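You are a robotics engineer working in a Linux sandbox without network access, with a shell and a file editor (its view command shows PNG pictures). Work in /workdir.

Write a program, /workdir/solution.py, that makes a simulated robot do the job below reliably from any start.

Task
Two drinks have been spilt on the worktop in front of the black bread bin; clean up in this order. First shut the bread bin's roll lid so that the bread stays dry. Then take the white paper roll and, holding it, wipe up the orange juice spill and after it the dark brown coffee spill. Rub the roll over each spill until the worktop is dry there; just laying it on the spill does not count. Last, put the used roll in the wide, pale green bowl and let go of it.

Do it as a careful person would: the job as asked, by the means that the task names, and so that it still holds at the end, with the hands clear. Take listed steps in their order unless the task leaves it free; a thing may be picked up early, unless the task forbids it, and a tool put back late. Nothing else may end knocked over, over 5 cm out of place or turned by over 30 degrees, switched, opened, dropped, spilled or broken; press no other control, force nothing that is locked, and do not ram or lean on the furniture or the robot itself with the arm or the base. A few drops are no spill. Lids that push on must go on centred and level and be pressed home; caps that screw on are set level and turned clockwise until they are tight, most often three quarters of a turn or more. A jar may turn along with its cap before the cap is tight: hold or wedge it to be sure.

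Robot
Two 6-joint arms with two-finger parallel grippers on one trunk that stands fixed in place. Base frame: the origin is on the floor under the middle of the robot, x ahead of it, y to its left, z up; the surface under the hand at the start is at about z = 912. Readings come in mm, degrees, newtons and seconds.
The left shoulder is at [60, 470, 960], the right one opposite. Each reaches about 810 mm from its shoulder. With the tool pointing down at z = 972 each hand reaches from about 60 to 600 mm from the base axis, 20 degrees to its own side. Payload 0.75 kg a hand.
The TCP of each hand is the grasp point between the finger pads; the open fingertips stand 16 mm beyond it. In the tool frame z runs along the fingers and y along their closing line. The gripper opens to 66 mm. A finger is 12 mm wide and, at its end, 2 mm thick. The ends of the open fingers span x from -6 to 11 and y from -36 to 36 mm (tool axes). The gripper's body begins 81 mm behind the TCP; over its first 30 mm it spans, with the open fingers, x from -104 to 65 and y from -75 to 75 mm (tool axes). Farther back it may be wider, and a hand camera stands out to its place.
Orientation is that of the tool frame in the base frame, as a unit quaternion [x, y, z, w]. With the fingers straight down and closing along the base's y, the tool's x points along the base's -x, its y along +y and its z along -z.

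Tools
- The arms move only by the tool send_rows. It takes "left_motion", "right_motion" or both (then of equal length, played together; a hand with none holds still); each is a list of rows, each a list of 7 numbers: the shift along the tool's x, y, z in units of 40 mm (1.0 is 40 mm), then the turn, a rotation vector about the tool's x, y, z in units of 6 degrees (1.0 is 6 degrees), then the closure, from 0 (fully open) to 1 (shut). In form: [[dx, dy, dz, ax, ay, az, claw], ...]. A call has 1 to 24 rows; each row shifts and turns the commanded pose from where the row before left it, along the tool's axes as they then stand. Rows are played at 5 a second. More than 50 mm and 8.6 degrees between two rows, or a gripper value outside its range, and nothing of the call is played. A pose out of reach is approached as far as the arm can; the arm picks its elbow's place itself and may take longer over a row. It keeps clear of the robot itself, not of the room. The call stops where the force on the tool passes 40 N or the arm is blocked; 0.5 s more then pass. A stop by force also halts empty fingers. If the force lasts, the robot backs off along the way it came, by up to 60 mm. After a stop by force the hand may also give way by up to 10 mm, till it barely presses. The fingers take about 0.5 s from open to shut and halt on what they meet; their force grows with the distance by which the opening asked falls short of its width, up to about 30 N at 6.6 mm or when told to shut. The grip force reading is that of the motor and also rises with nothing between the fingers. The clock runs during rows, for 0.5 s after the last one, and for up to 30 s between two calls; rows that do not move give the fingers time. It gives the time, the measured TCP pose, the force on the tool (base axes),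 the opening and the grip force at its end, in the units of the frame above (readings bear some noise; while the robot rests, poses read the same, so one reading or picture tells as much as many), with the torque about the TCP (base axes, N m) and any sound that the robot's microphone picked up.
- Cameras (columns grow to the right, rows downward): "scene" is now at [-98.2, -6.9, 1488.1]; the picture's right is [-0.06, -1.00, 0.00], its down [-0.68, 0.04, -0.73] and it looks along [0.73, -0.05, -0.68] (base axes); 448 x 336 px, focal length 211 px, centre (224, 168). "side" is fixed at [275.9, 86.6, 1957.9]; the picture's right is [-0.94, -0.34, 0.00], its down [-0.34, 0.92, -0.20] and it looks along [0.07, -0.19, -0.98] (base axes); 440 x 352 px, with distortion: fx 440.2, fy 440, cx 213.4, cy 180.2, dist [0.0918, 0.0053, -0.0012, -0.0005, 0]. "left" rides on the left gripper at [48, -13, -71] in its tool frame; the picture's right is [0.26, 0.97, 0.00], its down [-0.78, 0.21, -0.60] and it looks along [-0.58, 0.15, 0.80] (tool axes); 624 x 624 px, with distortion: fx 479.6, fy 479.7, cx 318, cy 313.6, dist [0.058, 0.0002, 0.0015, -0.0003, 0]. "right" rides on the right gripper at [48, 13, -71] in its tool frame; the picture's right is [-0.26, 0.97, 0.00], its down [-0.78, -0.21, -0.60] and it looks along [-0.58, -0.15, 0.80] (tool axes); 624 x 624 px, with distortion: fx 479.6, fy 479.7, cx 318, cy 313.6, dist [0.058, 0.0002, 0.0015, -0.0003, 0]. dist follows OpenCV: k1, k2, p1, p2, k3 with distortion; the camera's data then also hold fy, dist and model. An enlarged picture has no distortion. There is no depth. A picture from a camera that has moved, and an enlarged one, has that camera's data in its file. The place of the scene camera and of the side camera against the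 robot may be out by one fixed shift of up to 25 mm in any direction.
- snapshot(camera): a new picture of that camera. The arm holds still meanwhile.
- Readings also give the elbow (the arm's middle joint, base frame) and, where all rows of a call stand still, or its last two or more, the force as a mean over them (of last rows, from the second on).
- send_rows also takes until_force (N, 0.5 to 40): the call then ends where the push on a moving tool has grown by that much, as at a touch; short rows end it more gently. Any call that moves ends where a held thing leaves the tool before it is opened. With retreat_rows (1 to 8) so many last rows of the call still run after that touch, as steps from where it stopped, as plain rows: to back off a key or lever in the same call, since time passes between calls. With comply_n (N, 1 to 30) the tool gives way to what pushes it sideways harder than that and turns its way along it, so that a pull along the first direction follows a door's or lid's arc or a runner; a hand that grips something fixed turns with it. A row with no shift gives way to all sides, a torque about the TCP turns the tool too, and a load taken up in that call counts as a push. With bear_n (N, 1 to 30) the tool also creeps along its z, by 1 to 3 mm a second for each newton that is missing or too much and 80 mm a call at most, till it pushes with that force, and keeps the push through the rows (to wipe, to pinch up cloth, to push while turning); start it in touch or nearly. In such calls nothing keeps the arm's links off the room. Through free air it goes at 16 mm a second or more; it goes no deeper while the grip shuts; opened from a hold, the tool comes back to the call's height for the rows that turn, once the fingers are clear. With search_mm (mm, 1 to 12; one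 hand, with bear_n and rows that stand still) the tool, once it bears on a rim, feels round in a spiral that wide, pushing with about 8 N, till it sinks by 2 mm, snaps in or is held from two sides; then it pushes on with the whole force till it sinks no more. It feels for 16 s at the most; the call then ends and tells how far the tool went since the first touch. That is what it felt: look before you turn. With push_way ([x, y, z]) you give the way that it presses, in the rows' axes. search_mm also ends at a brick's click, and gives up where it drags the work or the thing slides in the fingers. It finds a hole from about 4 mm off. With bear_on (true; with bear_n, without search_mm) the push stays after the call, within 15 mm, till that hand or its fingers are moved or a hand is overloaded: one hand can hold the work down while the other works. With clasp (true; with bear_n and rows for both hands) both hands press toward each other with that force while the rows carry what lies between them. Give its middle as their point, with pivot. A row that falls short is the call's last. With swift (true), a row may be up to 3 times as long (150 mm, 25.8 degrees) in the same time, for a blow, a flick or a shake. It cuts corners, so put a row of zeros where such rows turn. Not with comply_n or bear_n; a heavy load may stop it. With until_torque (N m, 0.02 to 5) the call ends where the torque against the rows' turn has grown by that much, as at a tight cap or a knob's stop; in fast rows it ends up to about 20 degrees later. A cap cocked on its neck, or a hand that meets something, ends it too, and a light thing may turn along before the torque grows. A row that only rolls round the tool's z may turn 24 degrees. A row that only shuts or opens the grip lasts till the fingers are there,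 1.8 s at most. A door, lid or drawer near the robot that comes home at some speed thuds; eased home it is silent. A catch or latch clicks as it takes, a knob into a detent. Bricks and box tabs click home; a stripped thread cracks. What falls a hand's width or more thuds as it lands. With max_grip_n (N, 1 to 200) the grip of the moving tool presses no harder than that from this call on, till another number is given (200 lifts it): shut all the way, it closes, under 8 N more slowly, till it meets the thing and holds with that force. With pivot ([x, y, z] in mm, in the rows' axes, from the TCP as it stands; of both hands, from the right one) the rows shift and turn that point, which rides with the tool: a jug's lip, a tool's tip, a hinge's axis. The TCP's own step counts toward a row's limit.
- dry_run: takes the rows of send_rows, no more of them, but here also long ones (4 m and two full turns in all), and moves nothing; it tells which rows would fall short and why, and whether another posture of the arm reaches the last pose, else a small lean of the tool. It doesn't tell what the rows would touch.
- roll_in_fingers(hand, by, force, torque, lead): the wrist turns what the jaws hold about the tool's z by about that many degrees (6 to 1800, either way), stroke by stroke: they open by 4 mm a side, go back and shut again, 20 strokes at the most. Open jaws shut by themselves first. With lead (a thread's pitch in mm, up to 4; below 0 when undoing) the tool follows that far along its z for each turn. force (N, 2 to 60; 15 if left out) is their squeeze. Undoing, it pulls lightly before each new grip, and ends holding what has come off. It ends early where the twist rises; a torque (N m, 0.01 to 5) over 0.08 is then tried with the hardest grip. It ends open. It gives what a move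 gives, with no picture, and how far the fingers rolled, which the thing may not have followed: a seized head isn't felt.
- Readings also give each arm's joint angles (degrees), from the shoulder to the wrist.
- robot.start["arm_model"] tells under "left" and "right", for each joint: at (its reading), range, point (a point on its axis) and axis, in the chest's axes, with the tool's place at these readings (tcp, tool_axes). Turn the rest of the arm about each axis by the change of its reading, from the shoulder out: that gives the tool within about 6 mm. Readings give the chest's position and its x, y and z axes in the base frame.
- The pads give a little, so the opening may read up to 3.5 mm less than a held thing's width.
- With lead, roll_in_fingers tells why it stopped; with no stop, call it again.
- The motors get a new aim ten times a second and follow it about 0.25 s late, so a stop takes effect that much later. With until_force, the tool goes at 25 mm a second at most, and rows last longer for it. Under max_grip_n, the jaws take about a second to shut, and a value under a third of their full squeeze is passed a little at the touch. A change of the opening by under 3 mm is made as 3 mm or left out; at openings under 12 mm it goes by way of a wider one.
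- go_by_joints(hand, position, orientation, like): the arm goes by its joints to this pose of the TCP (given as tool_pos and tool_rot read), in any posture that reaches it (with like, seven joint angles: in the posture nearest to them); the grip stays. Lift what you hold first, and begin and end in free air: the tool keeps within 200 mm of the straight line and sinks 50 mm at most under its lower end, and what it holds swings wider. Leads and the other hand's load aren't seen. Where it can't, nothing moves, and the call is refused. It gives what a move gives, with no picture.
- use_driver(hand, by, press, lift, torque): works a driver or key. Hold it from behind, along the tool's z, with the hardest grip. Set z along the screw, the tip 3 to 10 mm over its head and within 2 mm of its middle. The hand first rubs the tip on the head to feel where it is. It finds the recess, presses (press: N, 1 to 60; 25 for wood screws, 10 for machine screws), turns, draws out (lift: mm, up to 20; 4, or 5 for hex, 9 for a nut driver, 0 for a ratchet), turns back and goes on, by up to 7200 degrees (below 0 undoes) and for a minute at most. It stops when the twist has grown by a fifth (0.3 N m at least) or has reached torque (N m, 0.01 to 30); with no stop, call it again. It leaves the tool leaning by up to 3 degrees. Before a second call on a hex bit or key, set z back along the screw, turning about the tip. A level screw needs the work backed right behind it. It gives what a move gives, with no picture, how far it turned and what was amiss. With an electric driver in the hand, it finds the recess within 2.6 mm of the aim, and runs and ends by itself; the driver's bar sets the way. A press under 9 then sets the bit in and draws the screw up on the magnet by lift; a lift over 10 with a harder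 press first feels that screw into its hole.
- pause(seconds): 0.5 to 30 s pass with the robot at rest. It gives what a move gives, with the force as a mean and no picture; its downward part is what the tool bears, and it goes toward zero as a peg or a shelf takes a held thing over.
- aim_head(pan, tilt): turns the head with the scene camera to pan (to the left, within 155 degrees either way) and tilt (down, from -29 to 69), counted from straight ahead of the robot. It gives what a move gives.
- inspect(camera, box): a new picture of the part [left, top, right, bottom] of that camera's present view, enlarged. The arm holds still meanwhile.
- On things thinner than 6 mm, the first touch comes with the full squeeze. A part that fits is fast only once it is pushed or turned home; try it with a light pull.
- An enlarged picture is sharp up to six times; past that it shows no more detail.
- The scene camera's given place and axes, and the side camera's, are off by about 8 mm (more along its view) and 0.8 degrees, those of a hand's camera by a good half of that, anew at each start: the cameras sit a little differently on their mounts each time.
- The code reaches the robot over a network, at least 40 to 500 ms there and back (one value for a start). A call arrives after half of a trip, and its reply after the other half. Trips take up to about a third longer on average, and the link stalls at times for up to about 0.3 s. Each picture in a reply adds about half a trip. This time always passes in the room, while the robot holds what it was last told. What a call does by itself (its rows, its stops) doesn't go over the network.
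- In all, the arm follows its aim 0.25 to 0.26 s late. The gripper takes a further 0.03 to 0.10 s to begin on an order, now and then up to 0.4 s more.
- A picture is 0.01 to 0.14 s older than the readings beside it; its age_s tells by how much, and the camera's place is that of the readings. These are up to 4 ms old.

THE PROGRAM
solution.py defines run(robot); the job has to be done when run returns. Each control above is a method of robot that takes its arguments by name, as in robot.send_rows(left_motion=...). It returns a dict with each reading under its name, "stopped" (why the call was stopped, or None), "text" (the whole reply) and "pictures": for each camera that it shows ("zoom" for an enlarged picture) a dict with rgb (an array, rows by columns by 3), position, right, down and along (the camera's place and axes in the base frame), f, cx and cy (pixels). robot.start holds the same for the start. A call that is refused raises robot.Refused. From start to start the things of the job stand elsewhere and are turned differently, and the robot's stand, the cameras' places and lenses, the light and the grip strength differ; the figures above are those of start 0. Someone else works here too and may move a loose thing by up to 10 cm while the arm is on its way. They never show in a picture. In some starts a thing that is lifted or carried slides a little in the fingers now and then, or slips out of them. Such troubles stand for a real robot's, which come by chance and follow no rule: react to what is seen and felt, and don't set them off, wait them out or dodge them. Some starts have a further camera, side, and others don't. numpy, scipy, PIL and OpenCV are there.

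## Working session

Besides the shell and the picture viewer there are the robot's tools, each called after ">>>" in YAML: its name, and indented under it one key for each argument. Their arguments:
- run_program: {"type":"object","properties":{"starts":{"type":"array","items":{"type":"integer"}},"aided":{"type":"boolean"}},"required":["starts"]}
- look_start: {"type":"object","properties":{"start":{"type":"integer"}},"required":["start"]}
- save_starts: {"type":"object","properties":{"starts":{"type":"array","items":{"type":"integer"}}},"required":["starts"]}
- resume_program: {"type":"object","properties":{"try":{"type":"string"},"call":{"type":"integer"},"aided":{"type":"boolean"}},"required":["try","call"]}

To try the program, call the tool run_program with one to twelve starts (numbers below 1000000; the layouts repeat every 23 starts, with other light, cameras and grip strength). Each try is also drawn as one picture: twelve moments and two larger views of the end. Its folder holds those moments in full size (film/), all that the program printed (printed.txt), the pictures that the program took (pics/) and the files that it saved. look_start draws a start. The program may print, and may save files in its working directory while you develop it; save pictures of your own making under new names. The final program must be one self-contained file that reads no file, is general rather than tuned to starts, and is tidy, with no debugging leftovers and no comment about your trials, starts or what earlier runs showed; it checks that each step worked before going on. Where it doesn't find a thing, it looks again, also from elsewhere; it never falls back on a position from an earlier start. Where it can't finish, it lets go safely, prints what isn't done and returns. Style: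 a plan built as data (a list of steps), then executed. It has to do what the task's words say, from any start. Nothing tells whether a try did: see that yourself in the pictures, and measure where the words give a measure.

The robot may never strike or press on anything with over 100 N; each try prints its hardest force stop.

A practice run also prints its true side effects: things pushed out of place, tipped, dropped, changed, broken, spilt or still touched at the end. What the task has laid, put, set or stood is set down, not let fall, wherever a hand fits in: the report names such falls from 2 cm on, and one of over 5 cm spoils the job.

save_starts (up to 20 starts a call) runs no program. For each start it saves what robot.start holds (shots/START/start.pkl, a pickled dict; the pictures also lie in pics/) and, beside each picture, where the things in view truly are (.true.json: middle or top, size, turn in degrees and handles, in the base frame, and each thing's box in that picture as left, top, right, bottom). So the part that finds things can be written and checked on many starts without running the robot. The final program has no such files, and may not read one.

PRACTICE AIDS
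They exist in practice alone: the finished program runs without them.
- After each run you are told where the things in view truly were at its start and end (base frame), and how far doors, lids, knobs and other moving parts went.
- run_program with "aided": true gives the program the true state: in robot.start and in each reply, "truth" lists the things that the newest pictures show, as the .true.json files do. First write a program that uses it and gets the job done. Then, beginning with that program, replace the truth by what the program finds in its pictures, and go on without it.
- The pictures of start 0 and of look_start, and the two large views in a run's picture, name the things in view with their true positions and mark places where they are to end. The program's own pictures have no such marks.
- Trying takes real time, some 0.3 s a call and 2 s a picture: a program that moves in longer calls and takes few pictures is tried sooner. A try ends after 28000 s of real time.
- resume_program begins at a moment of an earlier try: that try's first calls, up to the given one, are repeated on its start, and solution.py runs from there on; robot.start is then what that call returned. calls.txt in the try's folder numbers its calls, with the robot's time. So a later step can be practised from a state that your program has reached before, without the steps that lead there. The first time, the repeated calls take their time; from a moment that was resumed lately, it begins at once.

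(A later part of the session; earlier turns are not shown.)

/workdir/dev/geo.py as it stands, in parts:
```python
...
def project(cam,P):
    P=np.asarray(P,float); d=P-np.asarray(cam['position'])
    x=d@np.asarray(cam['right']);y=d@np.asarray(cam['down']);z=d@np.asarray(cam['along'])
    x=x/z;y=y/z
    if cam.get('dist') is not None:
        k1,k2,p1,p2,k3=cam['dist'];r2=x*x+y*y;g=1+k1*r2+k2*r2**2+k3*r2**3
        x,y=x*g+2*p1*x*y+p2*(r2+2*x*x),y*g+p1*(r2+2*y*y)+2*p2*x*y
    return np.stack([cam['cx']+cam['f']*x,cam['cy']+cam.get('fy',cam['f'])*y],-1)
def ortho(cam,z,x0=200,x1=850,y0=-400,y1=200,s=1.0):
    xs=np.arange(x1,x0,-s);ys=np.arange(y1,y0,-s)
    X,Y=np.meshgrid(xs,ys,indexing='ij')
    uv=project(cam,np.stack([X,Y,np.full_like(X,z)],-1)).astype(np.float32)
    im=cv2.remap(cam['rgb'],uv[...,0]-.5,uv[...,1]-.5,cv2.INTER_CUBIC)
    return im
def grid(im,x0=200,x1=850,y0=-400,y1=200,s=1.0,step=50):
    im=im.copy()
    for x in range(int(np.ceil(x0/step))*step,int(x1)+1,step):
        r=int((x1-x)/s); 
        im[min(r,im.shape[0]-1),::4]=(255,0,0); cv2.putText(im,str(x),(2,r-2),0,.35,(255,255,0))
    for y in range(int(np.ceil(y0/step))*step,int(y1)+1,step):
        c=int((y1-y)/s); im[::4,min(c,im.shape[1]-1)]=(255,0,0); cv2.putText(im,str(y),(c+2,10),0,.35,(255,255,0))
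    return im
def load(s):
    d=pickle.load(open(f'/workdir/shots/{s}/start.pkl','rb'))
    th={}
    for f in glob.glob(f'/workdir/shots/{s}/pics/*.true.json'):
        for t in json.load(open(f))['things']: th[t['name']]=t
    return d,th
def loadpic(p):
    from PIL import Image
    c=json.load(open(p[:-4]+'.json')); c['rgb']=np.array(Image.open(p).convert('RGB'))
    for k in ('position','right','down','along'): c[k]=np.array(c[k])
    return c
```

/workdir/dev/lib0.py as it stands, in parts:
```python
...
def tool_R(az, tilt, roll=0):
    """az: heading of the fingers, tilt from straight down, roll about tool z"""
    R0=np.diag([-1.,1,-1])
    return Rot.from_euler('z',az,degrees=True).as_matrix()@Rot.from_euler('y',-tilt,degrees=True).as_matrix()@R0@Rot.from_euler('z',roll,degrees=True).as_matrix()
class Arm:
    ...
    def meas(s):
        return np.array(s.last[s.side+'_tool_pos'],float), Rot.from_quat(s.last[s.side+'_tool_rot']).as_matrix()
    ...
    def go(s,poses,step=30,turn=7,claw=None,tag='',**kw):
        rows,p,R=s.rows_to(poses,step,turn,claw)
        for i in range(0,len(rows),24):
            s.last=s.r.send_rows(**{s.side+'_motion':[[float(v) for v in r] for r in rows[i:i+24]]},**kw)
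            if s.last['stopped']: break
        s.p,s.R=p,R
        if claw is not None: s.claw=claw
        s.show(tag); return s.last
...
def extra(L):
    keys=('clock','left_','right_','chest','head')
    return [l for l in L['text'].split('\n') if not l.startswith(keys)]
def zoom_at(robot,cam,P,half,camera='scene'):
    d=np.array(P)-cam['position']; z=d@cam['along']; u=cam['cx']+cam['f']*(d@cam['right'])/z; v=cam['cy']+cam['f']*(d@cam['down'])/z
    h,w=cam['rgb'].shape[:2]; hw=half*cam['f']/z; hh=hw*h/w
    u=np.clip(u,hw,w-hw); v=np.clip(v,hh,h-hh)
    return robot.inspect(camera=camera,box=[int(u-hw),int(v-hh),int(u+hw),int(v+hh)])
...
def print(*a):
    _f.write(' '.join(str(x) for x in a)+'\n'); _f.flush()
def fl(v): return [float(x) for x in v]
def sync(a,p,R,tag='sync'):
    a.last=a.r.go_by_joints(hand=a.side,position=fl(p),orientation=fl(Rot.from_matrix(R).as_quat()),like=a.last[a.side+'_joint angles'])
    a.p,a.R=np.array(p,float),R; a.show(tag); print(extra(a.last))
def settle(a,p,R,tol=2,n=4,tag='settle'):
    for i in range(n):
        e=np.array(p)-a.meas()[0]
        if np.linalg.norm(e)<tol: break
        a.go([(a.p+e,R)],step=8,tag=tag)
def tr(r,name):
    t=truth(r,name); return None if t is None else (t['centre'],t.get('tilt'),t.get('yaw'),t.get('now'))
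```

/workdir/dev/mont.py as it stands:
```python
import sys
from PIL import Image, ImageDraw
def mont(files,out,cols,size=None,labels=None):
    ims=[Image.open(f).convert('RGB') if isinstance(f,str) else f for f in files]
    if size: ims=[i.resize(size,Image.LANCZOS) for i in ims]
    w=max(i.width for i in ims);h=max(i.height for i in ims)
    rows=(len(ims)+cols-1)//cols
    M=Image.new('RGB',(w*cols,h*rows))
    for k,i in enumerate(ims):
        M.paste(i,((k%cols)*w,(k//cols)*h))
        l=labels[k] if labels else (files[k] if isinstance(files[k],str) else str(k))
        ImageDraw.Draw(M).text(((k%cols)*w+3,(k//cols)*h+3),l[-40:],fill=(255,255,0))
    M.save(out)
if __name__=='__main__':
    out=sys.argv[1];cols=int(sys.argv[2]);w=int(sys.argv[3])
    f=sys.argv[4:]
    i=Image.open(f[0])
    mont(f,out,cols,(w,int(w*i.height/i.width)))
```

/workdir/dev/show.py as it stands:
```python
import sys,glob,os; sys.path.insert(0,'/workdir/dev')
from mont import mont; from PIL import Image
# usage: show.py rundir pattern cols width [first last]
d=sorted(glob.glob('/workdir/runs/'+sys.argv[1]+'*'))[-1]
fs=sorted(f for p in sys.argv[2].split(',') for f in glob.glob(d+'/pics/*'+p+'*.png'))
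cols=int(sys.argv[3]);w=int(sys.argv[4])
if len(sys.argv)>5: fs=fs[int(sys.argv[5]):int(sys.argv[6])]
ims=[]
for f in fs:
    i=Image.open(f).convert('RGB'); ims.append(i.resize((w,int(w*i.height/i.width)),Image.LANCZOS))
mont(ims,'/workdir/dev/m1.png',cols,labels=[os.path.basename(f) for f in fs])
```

```bash
cd /workdir; grep -v '^\["right joints allow[^,]*,[^,]*\]$' runs/006_start1/log.txt | cut -c1-200; python3 dev/show.py 006 right,zoom 4 450 2 6
```

```text
pre t 4.4 cmd [ 697.9 -199.9 1130.4] err [-2.1 -1.3  0. ] rot err [0.2 0.5 0.1] F [-23.6, -10.3, -10.1] gap 0.0 25.6 J [24.5, 34.8, 0.0, 45.0, -8.5, 39.2, 9.8]  pics []
pre3 t 7.2 cmd [ 740.9 -189.  1090.6] err [-1.6  0.6  5. ] rot err [0.4 0.3 0.3] F [-12.9, -5.3, 0.2] gap 0.0 25.9 J [23.8, 54.2, 0.0, 15.9, -6.3, 48.4, 7.1]  pics []
arc56 t 9.1 cmd [ 716.6 -189.  1079.4] err [ 0.2 -0.1 -4.6] rot err [-0.   0.8 -0.1] F [1.0, 0.6, 4.9] gap 0.0 26.1 J [24.8, 40.8, 0.0, 44.8, -10.6, 33.9, 12.4]  pics []
arc46 t 10.9 cmd [ 695.7 -189.  1062.5] err [  3.7  -1.8 -10.7] rot err [-0.2  1.2 -0.3] F [20.0, 8.9, 6.9] gap 0.0 25.5 J [25.5, 36.2, 0.0, 57.2, -15.2, 26.8, 17.6]  pics []
arc36 t 12.7 cmd [ 678.1 -189.  1042.2] err [  3.5  -1.6 -15.6] rot err [-0.4  1.7 -0.5] F [17.2, 9.9, 2.9] gap 0.0 25.8 J [26.4, 33.3, 0.0, 66.9, -21.6, 21.3, 24.8]  pics []
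arc26 t 14.6 cmd [ 664.3 -189.  1019.2] err [  3.8  -0.7 -21.9] rot err [-0.7  2.1 -0.5] F [20.1, 11.0, -1.8] gap 0.0 25.5 J [27.2, 32.3, 0.0, 74.0, -30.7, 16.5, 34.5]  pics []
arc20 t 16.0 cmd [ 658.  -189.  1004.4] err [  2.4  -1.2 -19.2] rot err [-0.6  1.8 -0.6] F [17.5, 9.2, -3.4] gap 0.0 26.0 J [27.6, 31.7, 0.0, 77.7, -38.6, 14.0, 42.8]  pics []
["right joints allow a turn about the tool's z of: [130.0, -220.0]", 'heard: thud']
arc16 t 17.2 cmd [ 654.6 -189.   994.2] err [ 3.2 -1.2 -8.8] rot err [-0.   0.8 -0.3] F [13.7, 10.0, -0.5] gap 0.0 26.0 J [27.7, 31.1, 0.0, 79.3, -44.8, 12.4, 49.1]  pics []
arc12 t 18.4 cmd [ 652.  -189.   983.7] err [ 3.3 -0.1  2. ] rot err [ 0.3 -0.1 -0.2] F [11.2, 8.1, 3.6] gap 0.0 25.3 J [28.0, 30.6, 0.0, 80.7, -52.5, 11.3, 57.0]  pics []
([720.0, -175.0, 1037.0], None, None, -0.0)
away t 20.3 cmd [ 592.  -189.  1103.7] err [  3.7   0.4 -21.7] rot err [-0.9  2.  -0.3] F [1.7, 0.3, -7.3] gap 0.0 25.4 J [31.7, 16.0, 0.0, 83.5, -30.6, 24.4, 35.3]  pics []
pre t 22.8 cmd [ 390.3  -54.8 1114.2] err [ 0.9 -3.5  0.2] rot err [-0.1 -0.3 -0.4] F [-10.0, -13.6, -9.1] gap 65.7 0.1 J [51.8, 11.0, 0.0, 72.4, -1.7, 61.6, 2.3]  pics []
pre t 24.8 cmd [ 408.7  -32.9 1073.2] err [-1.9 -2.9  1. ] rot err [-0.6  0.1 -0. ] F [-9.7, -12.8, -6.2] gap 65.7 0.0 J [51.9, 16.6, 0.0, 71.8, -1.7, 57.2, 2.3]  pics []
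settle t 25.6 cmd [ 410.6  -29.9 1072.3] err [-1.4 -2.3  1.7] rot err [-0.4 -0.1  0. ] F [-10.6, -13.1, -6.7] gap 65.7 0.1 J [51.9, 17.4, 0.0, 70.8, -1.7, 57.1, 2.3]  pics []
pre t 27.3 cmd [ 421.6  -17.5 1044.6] err [-2.8 -1.6  0.6] rot err [-0.6  0.2  0.1] F [-10.9, -13.9, -4.2] gap 65.7 0.0 J [52.0, 21.1, 0.0, 70.6, -1.7, 54.0, 2.3]  pics []
settle t 28.1 cmd [ 424.4  -15.9 1043.9] err [-1.6 -0.7  1.4] rot err [-0.4 -0.1 -0. ] F [-12.1, -14.5, -6.5] gap 65.7 0.0 J [51.8, 21.8, 0.0, 69.5, -1.6, 53.9, 2.3]  pics []
```

View /workdir/dev/m1.png

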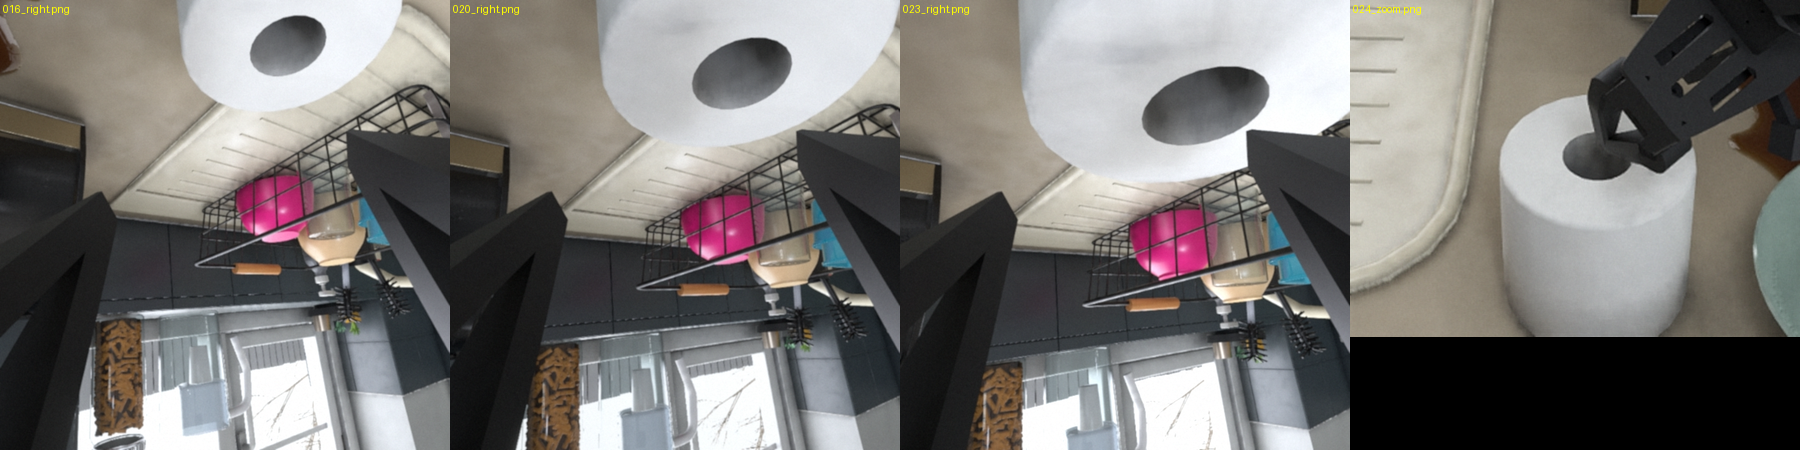

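```bash
cd /workdir; cat > dev/t4.py <<'E'
import sys; sys.path.insert(0,'dev')
from geo import *; from PIL import Image
from scipy.optimize import least_squares
from scipy import ndimage as ndi
np.set_printoptions(precision=1,suppress=True,linewidth=200)
def rays(c,uv):
    K=np.array([[c['f'],0,c['cx']],[0,c.get('fy',c['f']),c['cy']],[0,0,1]])
    n=cv2.undistortPoints(np.asarray(uv,float).reshape(-1,1,2),K,np.array(c.get('dist',[0]*5),float)).reshape(-1,2)
    return n[:,:1]*c['right']+n[:,1:]*c['down']+c['along']
for n,seed in(('016',(400,62)),('020',(405,100)),('023',(425,145))):
    c=loadpic(f'runs/006_start1/pics/{n}_right.png'); g=cv2.GaussianBlur(c['rgb'].mean(2),(0,0),1)
    lab,_=ndi.label(g<185); m=lab==lab[seed[1],seed[0]]
    ct=max(cv2.findContours(m.astype(np.uint8),0,1)[0],key=len)[:,0]+.5
    r=rays(c,ct); P=c['position']+r*((1012-c['position'][2])/r[:,2])[:,None]
    f=least_squares(lambda x:np.hypot(P[:,0]-x[0],P[:,1]-x[1])-x[2],[410,20,18],loss='soft_l1')
    print(n,c['position'],f.x,f.fun.std().round(2))
    for rad in (18.5,):
        def res(x):
            P=c['position']+r*((x[2]-c['position'][2])/r[:,2])[:,None]; return np.hypot(P[:,0]-x[0],P[:,1]-x[1])-rad
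        f=least_squares(res,[410,20,1012],loss='soft_l1'); print('   ',f.x)
c=loadpic('runs/006_start1/pics/024_zoom.png')
im=ortho(c,1012,310,510,-80,120,.25); Image.fromarray(grid(im,310,510,-80,120,.25,10)).save('dev/m1.png')
E
python3 dev/t4.py
```

```text
016 [ 328.  -110.6 1145.3] [405.    8.6  17.9] 0.47
    [ 407.5   12.6 1007.6]
020 [ 346.7  -84.8 1105.3] [408.8   9.7  18.3] 0.5
    [ 409.3   10.4 1011.3]
023 [ 360.4  -69.5 1076.4] [411.2  10.2  18.4] 0.54
    [ 411.3   10.4 1011.8]
```

View /workdir/dev/m1.png

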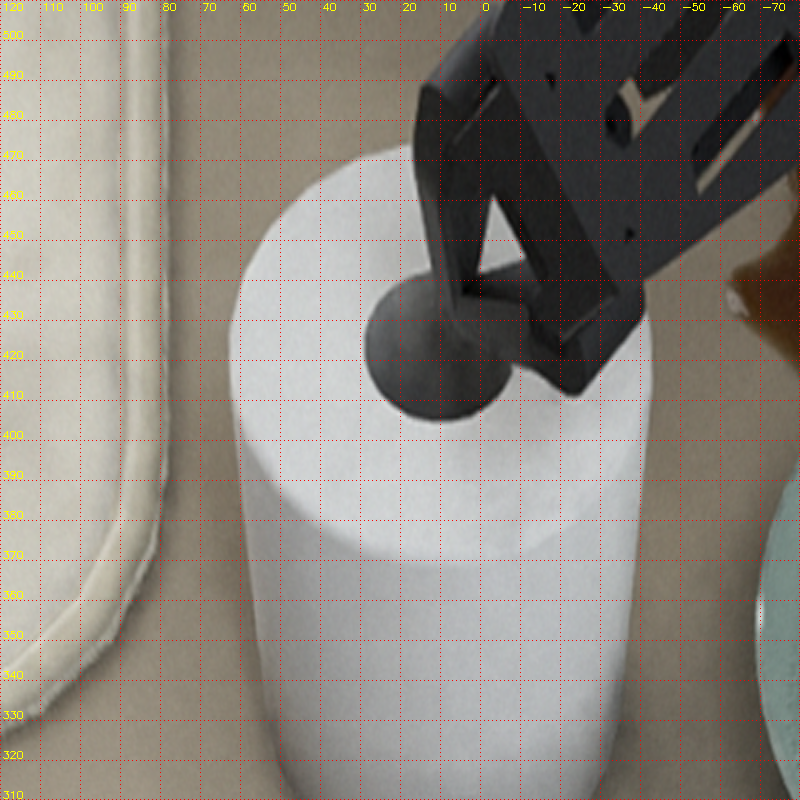

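```bash
cd /workdir; cat > dev/t5.py <<'E'
import sys; sys.path.insert(0,'dev')
from geo import *; from PIL import Image; from mont import mont
from scipy.optimize import least_squares, minimize
from scipy import ndimage as ndi
from scipy.spatial.transform import Rotation as Rot
np.set_printoptions(precision=2,suppress=True,linewidth=200)
def model(gap,sl=(.17,.135),x0=-4,x1=6.5):
    P=[];Q=[]
    for sg,s in zip((-1,1),sl):
        y=sg*gap/2
        for L in np.linspace(1,36,24): P.append([x0-s*L,y,16-L]);Q.append([-1,0,s])
        for x in np.linspace(x0+.7,x1-.7,16): P.append([x,y,16]);Q.append([0,0,1])
    return np.array(P),np.array(Q)
def calib(c,gap,**kw):
    g=np.log(cv2.GaussianBlur(c['rgb'].astype(np.float32),(0,0),1.2).mean(2)+12)
    P,Q=model(gap,**kw)
    a=project(c,P);n=project(c,P+Q*.5)-a
    # image normals
    T=np.cross(Q,[0,1,0]); t=project(c,P+T*.5)-a; t/=np.linalg.norm(t,axis=1)[:,None]
    n=n-(n*t).sum(1)[:,None]*t; n/=np.linalg.norm(n,axis=1)[:,None]
    def score(D,w):
        uv=project(c,P[None]-D[:,None])-.5
        f=lambda u:ndi.map_coordinates(g,[u[...,1],u[...,0]],order=1,mode='nearest')
        return np.tanh(np.abs(f(uv+n*w)-f(uv-n*w))/.35).mean(1)
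    best=np.zeros(3)
    for span,step,w in((12,1,3),(1.5,.25,1.5)):
        r=np.arange(-span,span+.01,step); D=best+np.stack(np.meshgrid(r,r,r),-1).reshape(-1,3)
        s=score(D,w); best=D[s.argmax()]
    return best,s.max(),project(c,P-best)
if __name__=='__main__':
  ims=[];B=[]
  for s in range(32):
    d,th=load(s); p=d['pictures']['right']; R=Rot.from_quat(d['right_tool_rot']).as_matrix(); t=np.array(d['right_tool_pos'])
    c=dict(p,position=R.T@(p['position']-t),right=R.T@p['right'],down=R.T@p['down'],along=R.T@p['along'])
    b,sc,uv=calib(c,d['right_finger_gap']); print(s,c['position'].round(1),b,sc.round(2),end=' | ' if s%2==0 else '\n'); B.append(b+c['position'])
    im=((c['rgb']/255)**.6*255).astype(np.uint8).copy()
    for u in uv: cv2.circle(im,(int(u[0]),int(u[1])),1,(255,0,0),-1)
    ims.append(Image.fromarray(im[120:520]))
  print(np.mean(B,0),np.std(B,0))
  mont(ims[:12],'dev/m1.png',4,(468,300))
E
time python3 dev/t5.py
```

```text
0 [ 49.6  13.6 -71.4] [-0.75 -6.   -0.5 ] 0.81 | 1 [ 49.5  13.  -71.3] [-5.    0.25  5.25] 0.71
2 [ 49.9  13.8 -70.7] [-5.25 -3.25 -7.5 ] 0.78 | 3 [ 46.7  13.  -71.2] [-6.   -3.    1.25] 0.85
4 [ 49.3  11.5 -71.8] [-3.25  1.5   5.  ] 0.74 | 5 [ 48.5  11.3 -71.6] [ 3.5   4.25 -5.5 ] 0.69
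6 [ 47.9  11.4 -71.2] [ 2.25 -1.75  0.75] 0.59 | 7 [ 49.6  13.1 -71.8] [-3.5   1.25 -6.25] 0.58
8 [ 46.9  13.8 -71.4] [ 2.25  3.   -7.25] 0.75 | 9 [ 47.1  11.6 -71.4] [-1.25 -1.75  1.25] 0.72
10 [ 47.4  12.  -71.3] [-4.75 -1.   -2.75] 0.86 | 11 [ 49.7  13.2 -71.4] [-9.75 -1.25  9.25] 0.8
12 [ 49.5  13.5 -71.4] [-3.25  0.5   0.75] 0.75 | 13 [ 48.7  14.4 -71.9] [ 2.25 -1.    1.75] 0.75
14 [ 47.2  12.2 -71.4] [-6.25 -3.    8.75] 0.86 | 15 [ 49.   13.7 -71.6] [-5.25 -6.25  5.75] 0.88
16 [ 49.   11.9 -71.5] [-0.25  1.   -3.25] 0.77 | 17 [ 46.8  13.3 -71.5] [-4.   -1.   -2.25] 0.83
18 [ 49.1  12.2 -71.1] [-0.75 -3.5  -2.25] 0.78 | 19 [ 47.4  13.7 -71.2] [ 2.   -3.75  1.75] 0.69
20 [ 47.4  13.6 -71.2] [-8.   -4.5   6.25] 0.84 | 21 [ 46.8  14.  -71.3] [ 2.75  3.75 -1.  ] 0.66
22 [ 47.   12.9 -71.3] [-4.    2.25 -0.25] 0.79 | 23 [ 48.5  14.2 -71.6] [-2.   -0.25 -2.75] 0.72
24 [ 47.3  11.6 -71.5] [-0.5  -0.75  5.75] 0.89 | 25 [ 48.4  13.6 -71.3] [-6.    3.25  5.25] 0.63
26 [ 49.1  13.7 -71.2] [ 1.  5. -4.] 0.69 | 27 [ 48.7  12.3 -71.6] [-7.25  0.75  7.25] 0.8
28 [ 47.1  14.4 -71.6] [-5.5  -1.25  5.  ] 0.7 | 29 [ 46.4  12.8 -71.3] [ 5.5  -3.5  -8.75] 0.81
30 [ 46.5  12.4 -71.5] [-1.  4.  2.] 0.68 | 31 [ 49.9  13.5 -71.4] [-4.75 -8.5   5.  ] 0.93
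[ 45.79  12.21 -70.67] [3.59 3.22 4.81]
real	0m5.417s
user	0m4.960s
sys	0m0.624s
```

View /workdir/dev/m1.png

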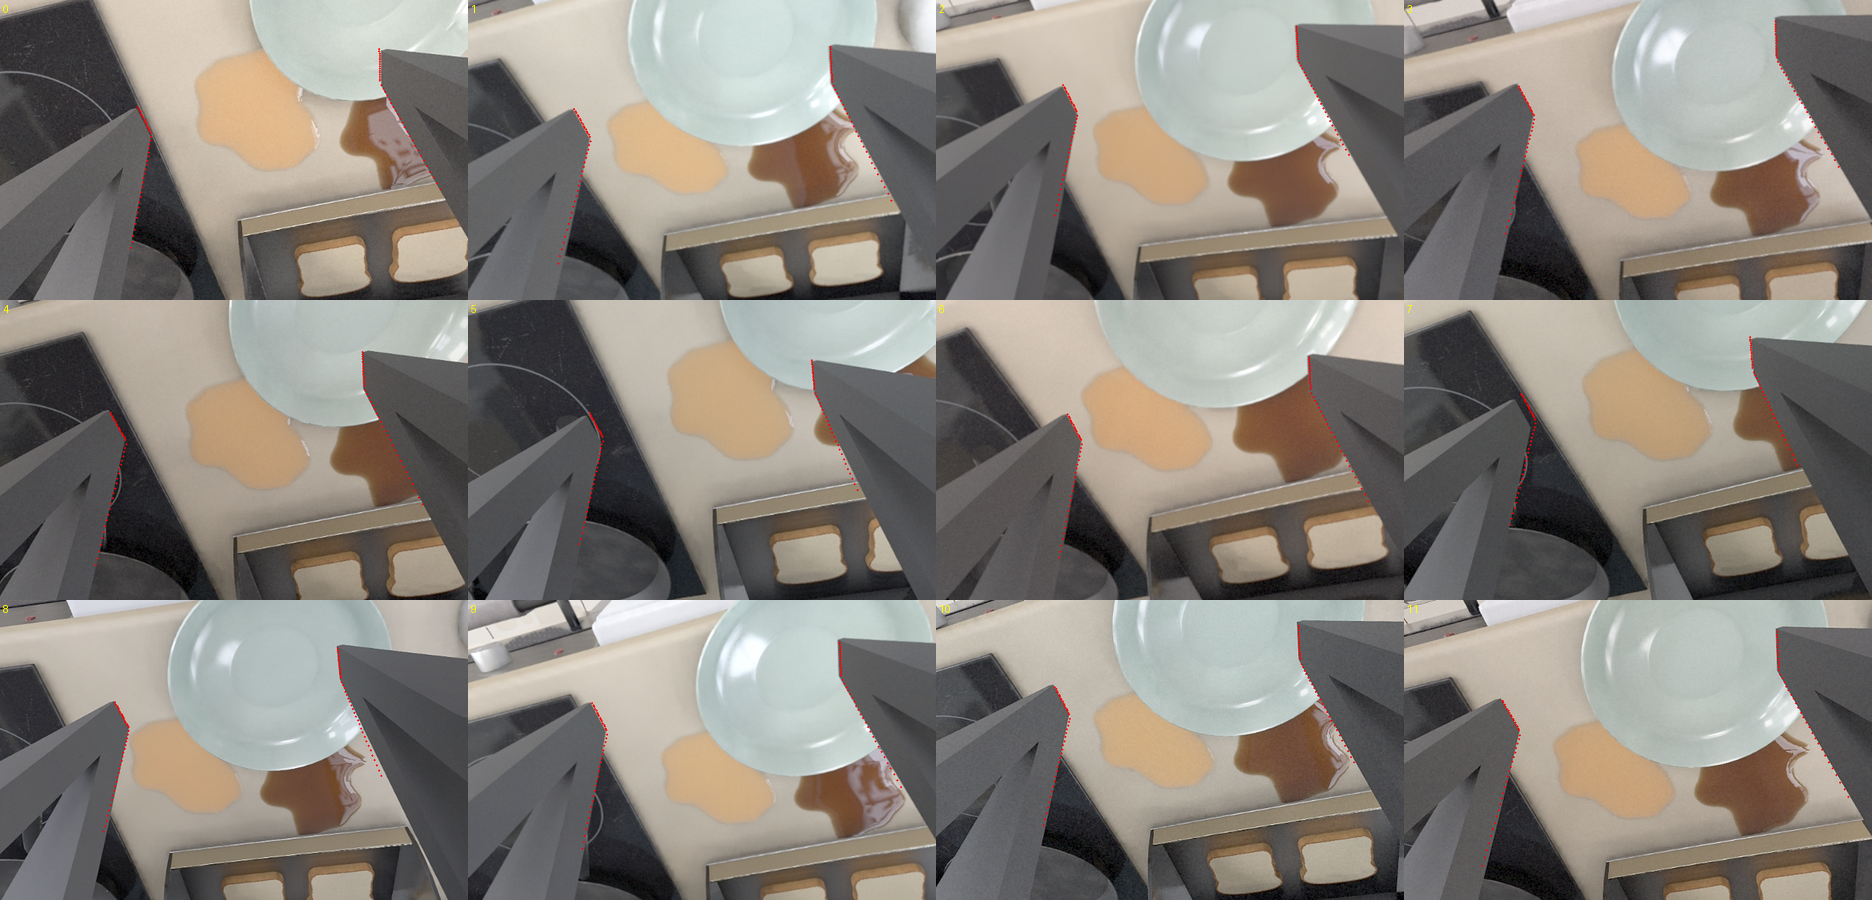

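```bash
cd /workdir; cat > dev/e5.py <<'E'
def run(robot):
    a=Arm(robot); sc=pickle.load(open('/workdir/shots/1/start.pkl','rb'))['pictures']['scene']
    R=tool_R(50,35,0); a.R=R; a.p=np.array([424.4,-15.9,1043.9])
    roll=np.array([415.9,16,1010.4])
    fin=roll-R@[1.25,33,16-23]-np.array([R[0,2],R[1,2],0])/np.sin(np.radians(35))*1.5
    settle(a,fin-R[:,2]*35,R,tol=1.5); robot.snapshot(camera='right')
    a.go([(a.p+R[:,2]*35,R)],step=5,tag='in'); settle(a,fin,R,n=2); r=robot.snapshot(camera='right'); print(tr(r,'toilet roll'))
    a.go([(a.p,R)]*5,claw=1,tag='close'); r=robot.snapshot(camera='right'); print(tr(r,'toilet roll'))
    zoom_at(robot,sc,roll,120)
    a.go([(a.p+[0,0,80],R)],step=10,tag='lift'); r=robot.snapshot(camera='right'); print(tr(r,'toilet roll'))
    zoom_at(robot,sc,roll,150)
    R2=tool_R(25,35,0)
    off=np.array([0,33,0.])
    def at(x,y,z,R): return np.array([x,y,z+fin[2]-912])-R@[0,33,0]
    a.go([(at(550,-300,912+80,R2),R2)],step=15,tag='over');r=robot.snapshot(camera='right'); print(tr(r,'toilet roll'))
    a.go([(at(550,-300,912+20,R2),R2)],step=10,tag='down')
    down=fl(R2.T@[0,0,-1])
    r=a.go([(a.p,R2)]*10,tag='bear',bear_n=3,push_way=down); print(extra(r))
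    r=zoom_at(robot,sc,[530,-230,912],200); print(tr(r,'toilet roll')); robot.snapshot(camera='right')
    p0=a.p.copy()
    r=a.go([(p0+[0,-50,0],R2),(p0,R2)],step=8,tag='rub',bear_n=3,push_way=down); print(extra(r))
    r=zoom_at(robot,sc,[530,-230,912],200); print(tr(r,'toilet roll'))
    r=a.go([(p0+[0,-50,0],R2),(p0+[-50,-50,0],R2)],step=8,tag='rub',bear_n=3,push_way=down); print(extra(r))
    r=zoom_at(robot,sc,[530,-230,912],200); print(tr(r,'toilet roll')); robot.snapshot(camera='right')
    a.go([(a.p+[0,0,100],R2),(a.p+[-30,-100,150],R2)],step=15,tag='up')
    r=zoom_at(robot,sc,[530,-230,912],200); print(tr(r,'toilet roll')); robot.snapshot(camera='right')
E
cat dev/lib0.py dev/e5.py > solution.py
```

```text
(no output)
```

>>> resume_program:
  try: "006_start1"
  call: 20
  aided: true

```text
start 1: the program ran to its end; ended at 61 s after 26 calls; force stops 0; side effects: toilet roll4 is still touched; picture: runs/007_start1/film.png
truly, at the start (base frame, mm): bread bin roll middle [822.0, -175.0, 1076.0], turned to 48.0 degrees (shut 0.0, open 68.0); toilet roll middle [410.0, 20.0, 962.0], turned -6.0 degrees; pasta bowl4 top [390.0, -170.0, 919.0], turned 0.0 degrees; checked tea towel middle [418.0, 390.0, 982.0], its own corners [[427.0, 264.0, 931.0], [443.0, 476.0, 920.0], [399.0, 515.0, 969.0], [411.0, 284.0, 941.0]], 25% lying open; pasta bowl middle [390.0, -170.0, 935.0], turned 0.0 degrees; food tub middle [535.0, 463.0, 978.0], turned 0.0 degrees; food tub middle [535.0, 465.0, 961.0], turned 0.0 degrees; glass middle [588.0, 303.0, 978.0], turned 0.0 degrees; dish rack middle [627.0, 395.0, 976.0], turned 0.0 degrees; washing machine power button middle [299.0, -289.0, 776.0], slid to -0.0 (shut 0.0, open 2.0);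 washing machine program dial middle [291.0, -66.0, 776.0], turned to -0.0 degrees (shut 0.0, open 315.0); washing machine start button middle [299.0, -344.0, 776.0], slid to -0.0 (shut 0.0, open 2.0); mixing bowl middle [700.0, 467.0, 983.0], turned 0.0 degrees
truly, at the end (base frame, mm): bread bin roll middle [720.0, -175.0, 1037.0], turned to -0.0 degrees (shut 0.0, open 68.0); toilet roll middle [473.0, -466.0, 1092.0], turned -38.0 degrees; pasta bowl4 top [390.0, -170.0, 919.0], turned 0.0 degrees; checked tea towel middle [418.0, 390.0, 982.0], its own corners [[427.0, 264.0, 931.0], [443.0, 476.0, 920.0], [399.0, 515.0, 969.0], [411.0, 284.0, 941.0]], 25% lying open; large frying pan middle [642.0, -530.0, 954.0], turned 154.0 degrees; food tub middle [535.0, 463.0, 978.0], turned 0.0 degrees; food tub middle [535.0, 465.0, 961.0], turned 0.0 degrees; glass middle [588.0, 303.0, 978.0], turned 0.0 degrees; pasta bowl middle [390.0, -170.0, 935.0], turned 0.0 degrees; oven function knob middle [318.0, -550.0, 788.0], turned to 0.0 degrees (shut 0.0, open 270.0); dish rack middle [627.0, 395.0, 976.0], turned 0.0 degrees; oven temperature knob middle [318.0, -695.0, 788.0], turned to 0.0 degrees (shut 0.0, open 260.0); mixing bowl middle [700.0, 467.0, 983.0], turned 0.0 degrees; slice of bread middle [789.0, -235.0, 925.0]
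truly, parts that move: bread bin roll turns from 0 (shut) to 68 (open) degrees: 48 at the start, -0 to 48 on the way, -0 at the end; washing machine power button slides from 0 (shut) to 2 (open) mm: -0 at the start, -0 to -0 on the way, -0 at the end; washing machine program dial turns from 0 (shut) to 315 (open) degrees: -0 at the start, -0 to -0 on the way, -0 at the end; washing machine start button slides from 0 (shut) to 2 (open) mm: -0 at the start, -0 to -0 on the way, -0 at the end; washing machine soap drawer slides from 0 (shut) to 200 (open) mm: 0 at the start, 0 to 0 on the way, 0 at the end; oven function knob turns from 0 (shut) to 270 (open) degrees: 0 at the start, 0 to 0 on the way, 0 at the end; right wall socket switch turns from -7 (shut) to 7 (open) degrees: 7 at the start, 7 to 7 on the way, 7 at the end; left wall socket switch turns from -7 (shut) to 7 (open) degrees: 7 at the start, 7 to 7 on the way, 7 at the end
```

```bash
cd /workdir; grep -v '^\["right joints allow[^,]*,[^,]*\]$' runs/007_start1/log.txt | cut -c1-200; python3 dev/show.py 007 right,zoom 5 370
```

```text
settle t 29.5 cmd [ 431.7  -17.1 1032.9] err [-1.4 -0.   6.8] rot err [ 0.1 -0.4 -0. ] F [0.5, 1.9, 5.9] gap 65.7 0.1 J [51.0, 22.6, 0.0, 69.6, -1.1, 52.6, 1.3]  pics []
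settle t 30.4 cmd [ 431.9  -17.9 1027.2] err [-0.9  0.4  6.4] rot err [-0.1 -0.4 -0.1] F [1.3, 2.5, 6.7] gap 65.7 0.1 J [50.9, 22.7, 0.0, 70.6, -1.0, 51.6, 1.2]  pics []
in t 32.8 cmd [444.8  -2.5 998.5] err [ 0.7 -2.5  8.1] rot err [ 0.3 -0.3 -0.5] F [-9.7, -12.6, 1.4] gap 65.4 0.0 J [50.6, 27.2, 0.0, 68.6, -0.9, 48.9, 1.4]  pics []
settle t 33.6 cmd [442.8   0.  997.3] err [ 2.1 -2.3  8.8] rot err [ 0.7 -0.3 -0.6] F [-0.9, -2.8, 5.0] gap 65.4 0.0 J [50.7, 27.4, 0.0, 68.5, -0.7, 48.4, 1.6]  pics []
([410.0, 25.0, 962.0], 1, -7.0, None)
close t 35.8 cmd [442.8   0.  997.3] err [-1.6  2.8 12.6] rot err [ 1.5 -0.3 -0.5] F [-3.9, -5.0, 5.3] gap 30.7 32.1 J [51.3, 27.2, 0.0, 68.2, -0.7, 48.2, 2.3]  pics []
([419.0, 26.0, 964.0], 4, -10.0, None)
lift t 38.4 cmd [ 442.8    0.  1077.3] err [-1.6 -1.3 -1.8] rot err [-0.3  0.1  0. ] F [-14.8, -18.9, -11.0] gap 30.2 33.1 J [51.1, 28.0, 0.0, 53.7, -0.9, 63.6, 1.2]  pics []
([421.0, 18.0, 1029.0], 2, -11.0, None)
over t 44.2 cmd [ 563.9 -329.9 1085.4] err [  1.6   1.7 -15.4] rot err [-0.2  1.5  0.1] F [6.0, 2.9, -4.6] gap 30.2 32.8 J [12.9, 11.2, 0.0, 80.0, 8.6, 56.2, -14.9]  pics []
([554.0, -308.0, 1023.0], 1, -35.0, None)
down t 46.5 cmd [ 563.9 -329.9 1025.4] err [-0.7  0.1 -2.4] rot err [0.  0.3 0.1] F [7.6, 1.7, 4.9] gap 30.2 33.1 J [12.8, 11.1, 0.0, 89.7, 10.0, 45.7, -17.1]  pics []
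bear t 49.1 cmd [ 563.9 -329.9 1025.4] err [  0.6   0.3 -15.1] rot err [ 0.7 -0.9 -0.2] F [-4.5, -1.6, 4.2] gap 30.7 32.8 J [12.8, 11.2, 0.0, 92.5, 11.1, 41.4, -17.9]  pics []
([552.0, -307.0, 964.0], 2, -35.0, None)
rub t 52.9 cmd [ 563.9 -329.9 1025.4] err [ -1.   -4.8 -16. ] rot err [ 0.7 -0.8 -0.6] F [-10.7, -7.2, 6.5] gap 30.5 33.1 J [12.2, 10.8, 0.0, 93.2, 11.3, 41.3, -18.3]  pics []
([550.0, -312.0, 963.0], 1, -35.0, None)
rub t 56.5 cmd [ 513.9 -379.9 1025.4] err [  3.3  -0.6 -16.9] rot err [ 1.1  0.  -0.8] F [14.7, 0.8, 7.4] gap 30.4 33.2 J [6.4, 1.6, 0.0, 105.3, 17.2, 40.5, -27.4]  pics []
([504.0, -359.0, 962.0], 0, -36.0, None)
up t 60.5 cmd [ 483.9 -479.9 1175.4] err [  3.7  -1.4 -35. ] rot err [ 0.8  2.  -0. ] F [2.5, 0.5, -9.2] gap 30.2 33.1 J [-10.6, -4.0, 0.0, 85.6, 20.9, 72.0, -37.0]  pics []
([474.0, -465.0, 1092.0], 2, -38.0, None)
```

View /workdir/dev/m1.png

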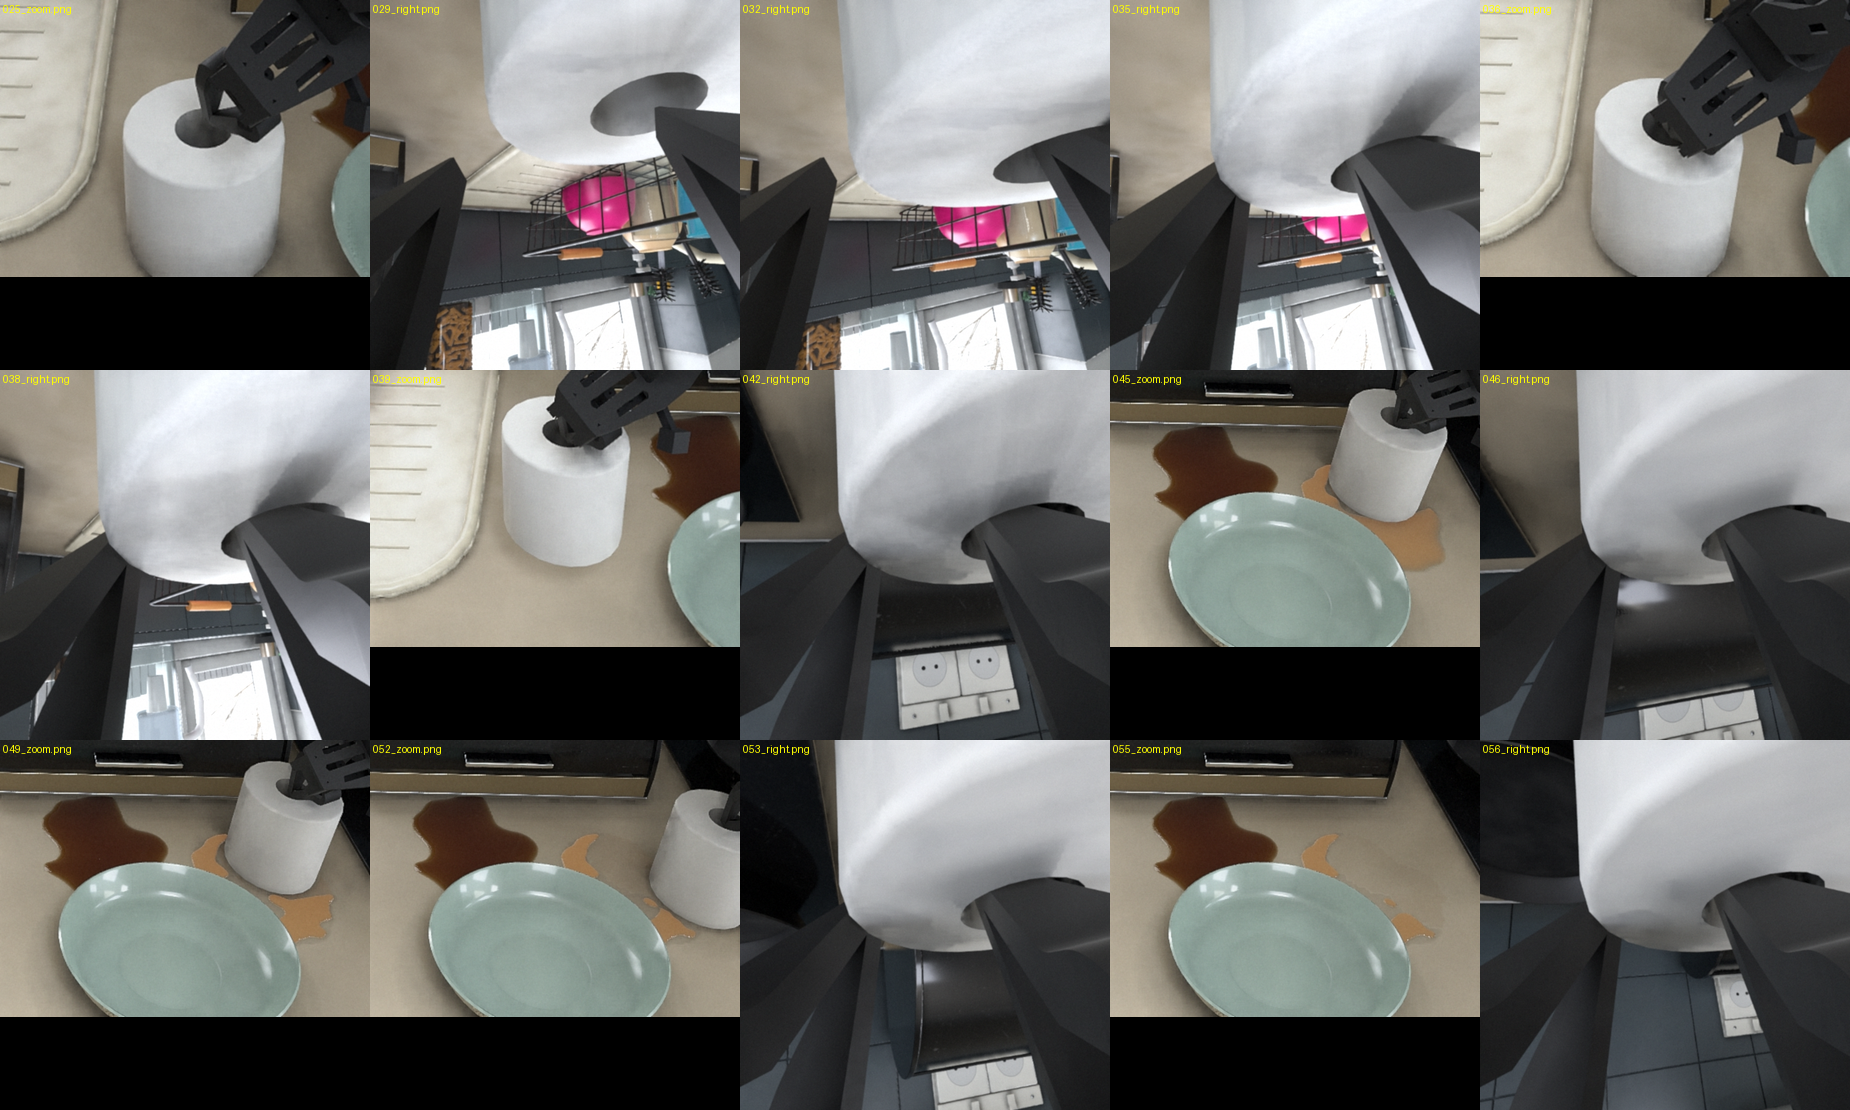

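```bash
cd /workdir; tail -3 runs/007_start1/calls.txt; cat > dev/e6.py <<'E'
def run(robot):
    a=Arm(robot); a.claw=1; sc=pickle.load(open('/workdir/shots/1/start.pkl','rb'))['pictures']['scene']
    L=Arm(robot,'left')
    R=tool_R(25,35,0); down=fl(R.T@[0,0,-1])
    sync(a,[520,-380,1060],R)
    L.go([([470,130,1130],tool_R(-80,25,0))],tag='left')
    off=np.array([13.,-21.,0])
    def at(x,y): return np.array([x+off[0],y+off[1],a.p[2]])
    def look(tag):
        r=zoom_at(robot,sc,[560,-210,912],200); t=tr(r,'toilet roll'); print(tag,t,tr(r,'pasta bowl'),'tcp-roll',a.meas()[0]-t[0]); robot.snapshot(camera='left')
    def rub(pts,tag):
        r=a.go([(at(*p),R) for p in pts],step=8,tag=tag,bear_n=3,push_way=down); print(extra(r))
    a.go([([520,-380,1025],R)],step=10)
    a.go([(a.p,R)]*10,tag='bear',bear_n=3,push_way=down); look('start')
    arc=lambda r,angs:[(390+r*np.cos(np.radians(t)),-170+r*np.sin(np.radians(t))) for t in angs]
    rub(arc(165,[-70,-80,-70,-60,-50,-40,-30]),'juice'); look('juice')
    rub([(560,-260)]+arc(165,[-30,-40,-50,-60,-70]),'juice2'); look('juice2')
    rub(arc(165,[-60,-50,-40,-30,-20,-10,0,10,20,30,40]),'coffee'); look('coffee')
    rub([(560,-70),(600,-70),(592,-100),(587,-125),(587,-170),(570,-200)],'coffee2'); look('coffee2')
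    a.go([(a.p+[0,0,100],R),(a.p+[-80,-200,150],R)],step=15,tag='up'); look('end')
    robot.inspect(camera='left',box=[150,100,500,450]); robot.inspect(camera='side',box=[80,80,230,200])
E
cat dev/lib0.py dev/e6.py > solution.py
```

```text
44 60.5 s send_rows
45 60.6 s inspect
46 60.8 s snapshot
```

>>> resume_program:
  try: "007_start1"
  call: 46
  aided: true

```text
start 1: the program ran to its end; ended at 108 s after 26 calls; force stops 0; side effects: toilet roll4 is still touched; picture: runs/008_start1/film.png
truly, at the start (base frame, mm): bread bin roll middle [822.0, -175.0, 1076.0], turned to 48.0 degrees (shut 0.0, open 68.0); toilet roll middle [410.0, 20.0, 962.0], turned -6.0 degrees; pasta bowl4 top [390.0, -170.0, 919.0], turned 0.0 degrees; checked tea towel middle [418.0, 390.0, 982.0], its own corners [[427.0, 264.0, 931.0], [443.0, 476.0, 920.0], [399.0, 515.0, 969.0], [411.0, 284.0, 941.0]], 25% lying open; pasta bowl middle [390.0, -170.0, 935.0], turned 0.0 degrees; food tub middle [535.0, 463.0, 978.0], turned 0.0 degrees; food tub middle [535.0, 465.0, 961.0], turned 0.0 degrees; glass middle [588.0, 303.0, 978.0], turned 0.0 degrees; dish rack middle [627.0, 395.0, 976.0], turned 0.0 degrees; washing machine power button middle [299.0, -289.0, 776.0], slid to -0.0 (shut 0.0, open 2.0); washing machine program dial middle [291.0, -66.0, 776.0], turned to -0.0 degrees (shut 0.0, open 315.0); washing machine start button middle [299.0, -344.0, 776.0], slid to -0.0 (shut 0.0, open 2.0); mixing bowl middle [700.0, 467.0, 983.0], turned 0.0 degrees
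truly, at the end (base frame, mm): bread bin roll middle [720.0, -175.0, 1037.0], turned to -0.0 degrees (shut 0.0, open 68.0); toilet roll middle [497.0, -401.0, 1102.0], turned -39.0 degrees; pasta bowl4 top [390.0, -170.0, 919.0], turned 0.0 degrees; glass middle [588.0, 303.0, 978.0], turned 0.0 degrees; checked tea towel middle [418.0, 390.0, 982.0], its own corners [[427.0, 264.0, 931.0], [443.0, 476.0, 920.0], [399.0, 515.0, 969.0], [411.0, 284.0, 941.0]], 25% lying open; large frying pan middle [642.0, -530.0, 954.0], turned 154.0 degrees; bowl middle [700.0, 322.0, 964.0], turned 0.0 degrees; pasta bowl middle [390.0, -170.0, 935.0], turned 0.0 degrees; dish rack middle [627.0, 395.0, 976.0], turned 0.0 degrees; washing machine soap drawer middle [382.0, 102.0, 770.0], slid to 0.0 (shut 0.0, open 200.0); food tub middle [535.0, 463.0, 978.0], turned 0.0 degrees; food tub middle [535.0, 465.0, 961.0], turned 0.0 degrees; mixing bowl middle [700.0, 467.0, 983.0], turned 0.0 degrees; oven function knob middle [318.0, -550.0, 788.0], turned to 0.0 degrees (shut 0.0, open 270.0); bread bin middle [789.0, -175.0, 1005.0], turned -90.0 degrees; washing machine program dial middle [291.0, -66.0, 776.0], turned to -0.0 degrees (shut 0.0, open 315.0)
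truly, parts that move: bread bin roll turns from 0 (shut) to 68 (open) degrees: 48 at the start, -0 to 48 on the way, -0 at the end; washing machine power button slides from 0 (shut) to 2 (open) mm: -0 at the start, -0 to -0 on the way, -0 at the end; washing machine program dial turns from 0 (shut) to 315 (open) degrees: -0 at the start, -0 to -0 on the way, -0 at the end; washing machine start button slides from 0 (shut) to 2 (open) mm: -0 at the start, -0 to -0 on the way, -0 at the end; washing machine soap drawer slides from 0 (shut) to 200 (open) mm: 0 at the start, 0 to 0 on the way, 0 at the end; oven function knob turns from 0 (shut) to 270 (open) degrees: 0 at the start, 0 to 0 on the way, 0 at the end; oven temperature knob turns from 0 (shut) to 260 (open) degrees: 0 at the start, 0 to 0 on the way, 0 at the end; right wall socket switch turns from -7 (shut) to 7 (open) degrees: 7 at the start, 7 to 7 on the way, 7 at the end
```

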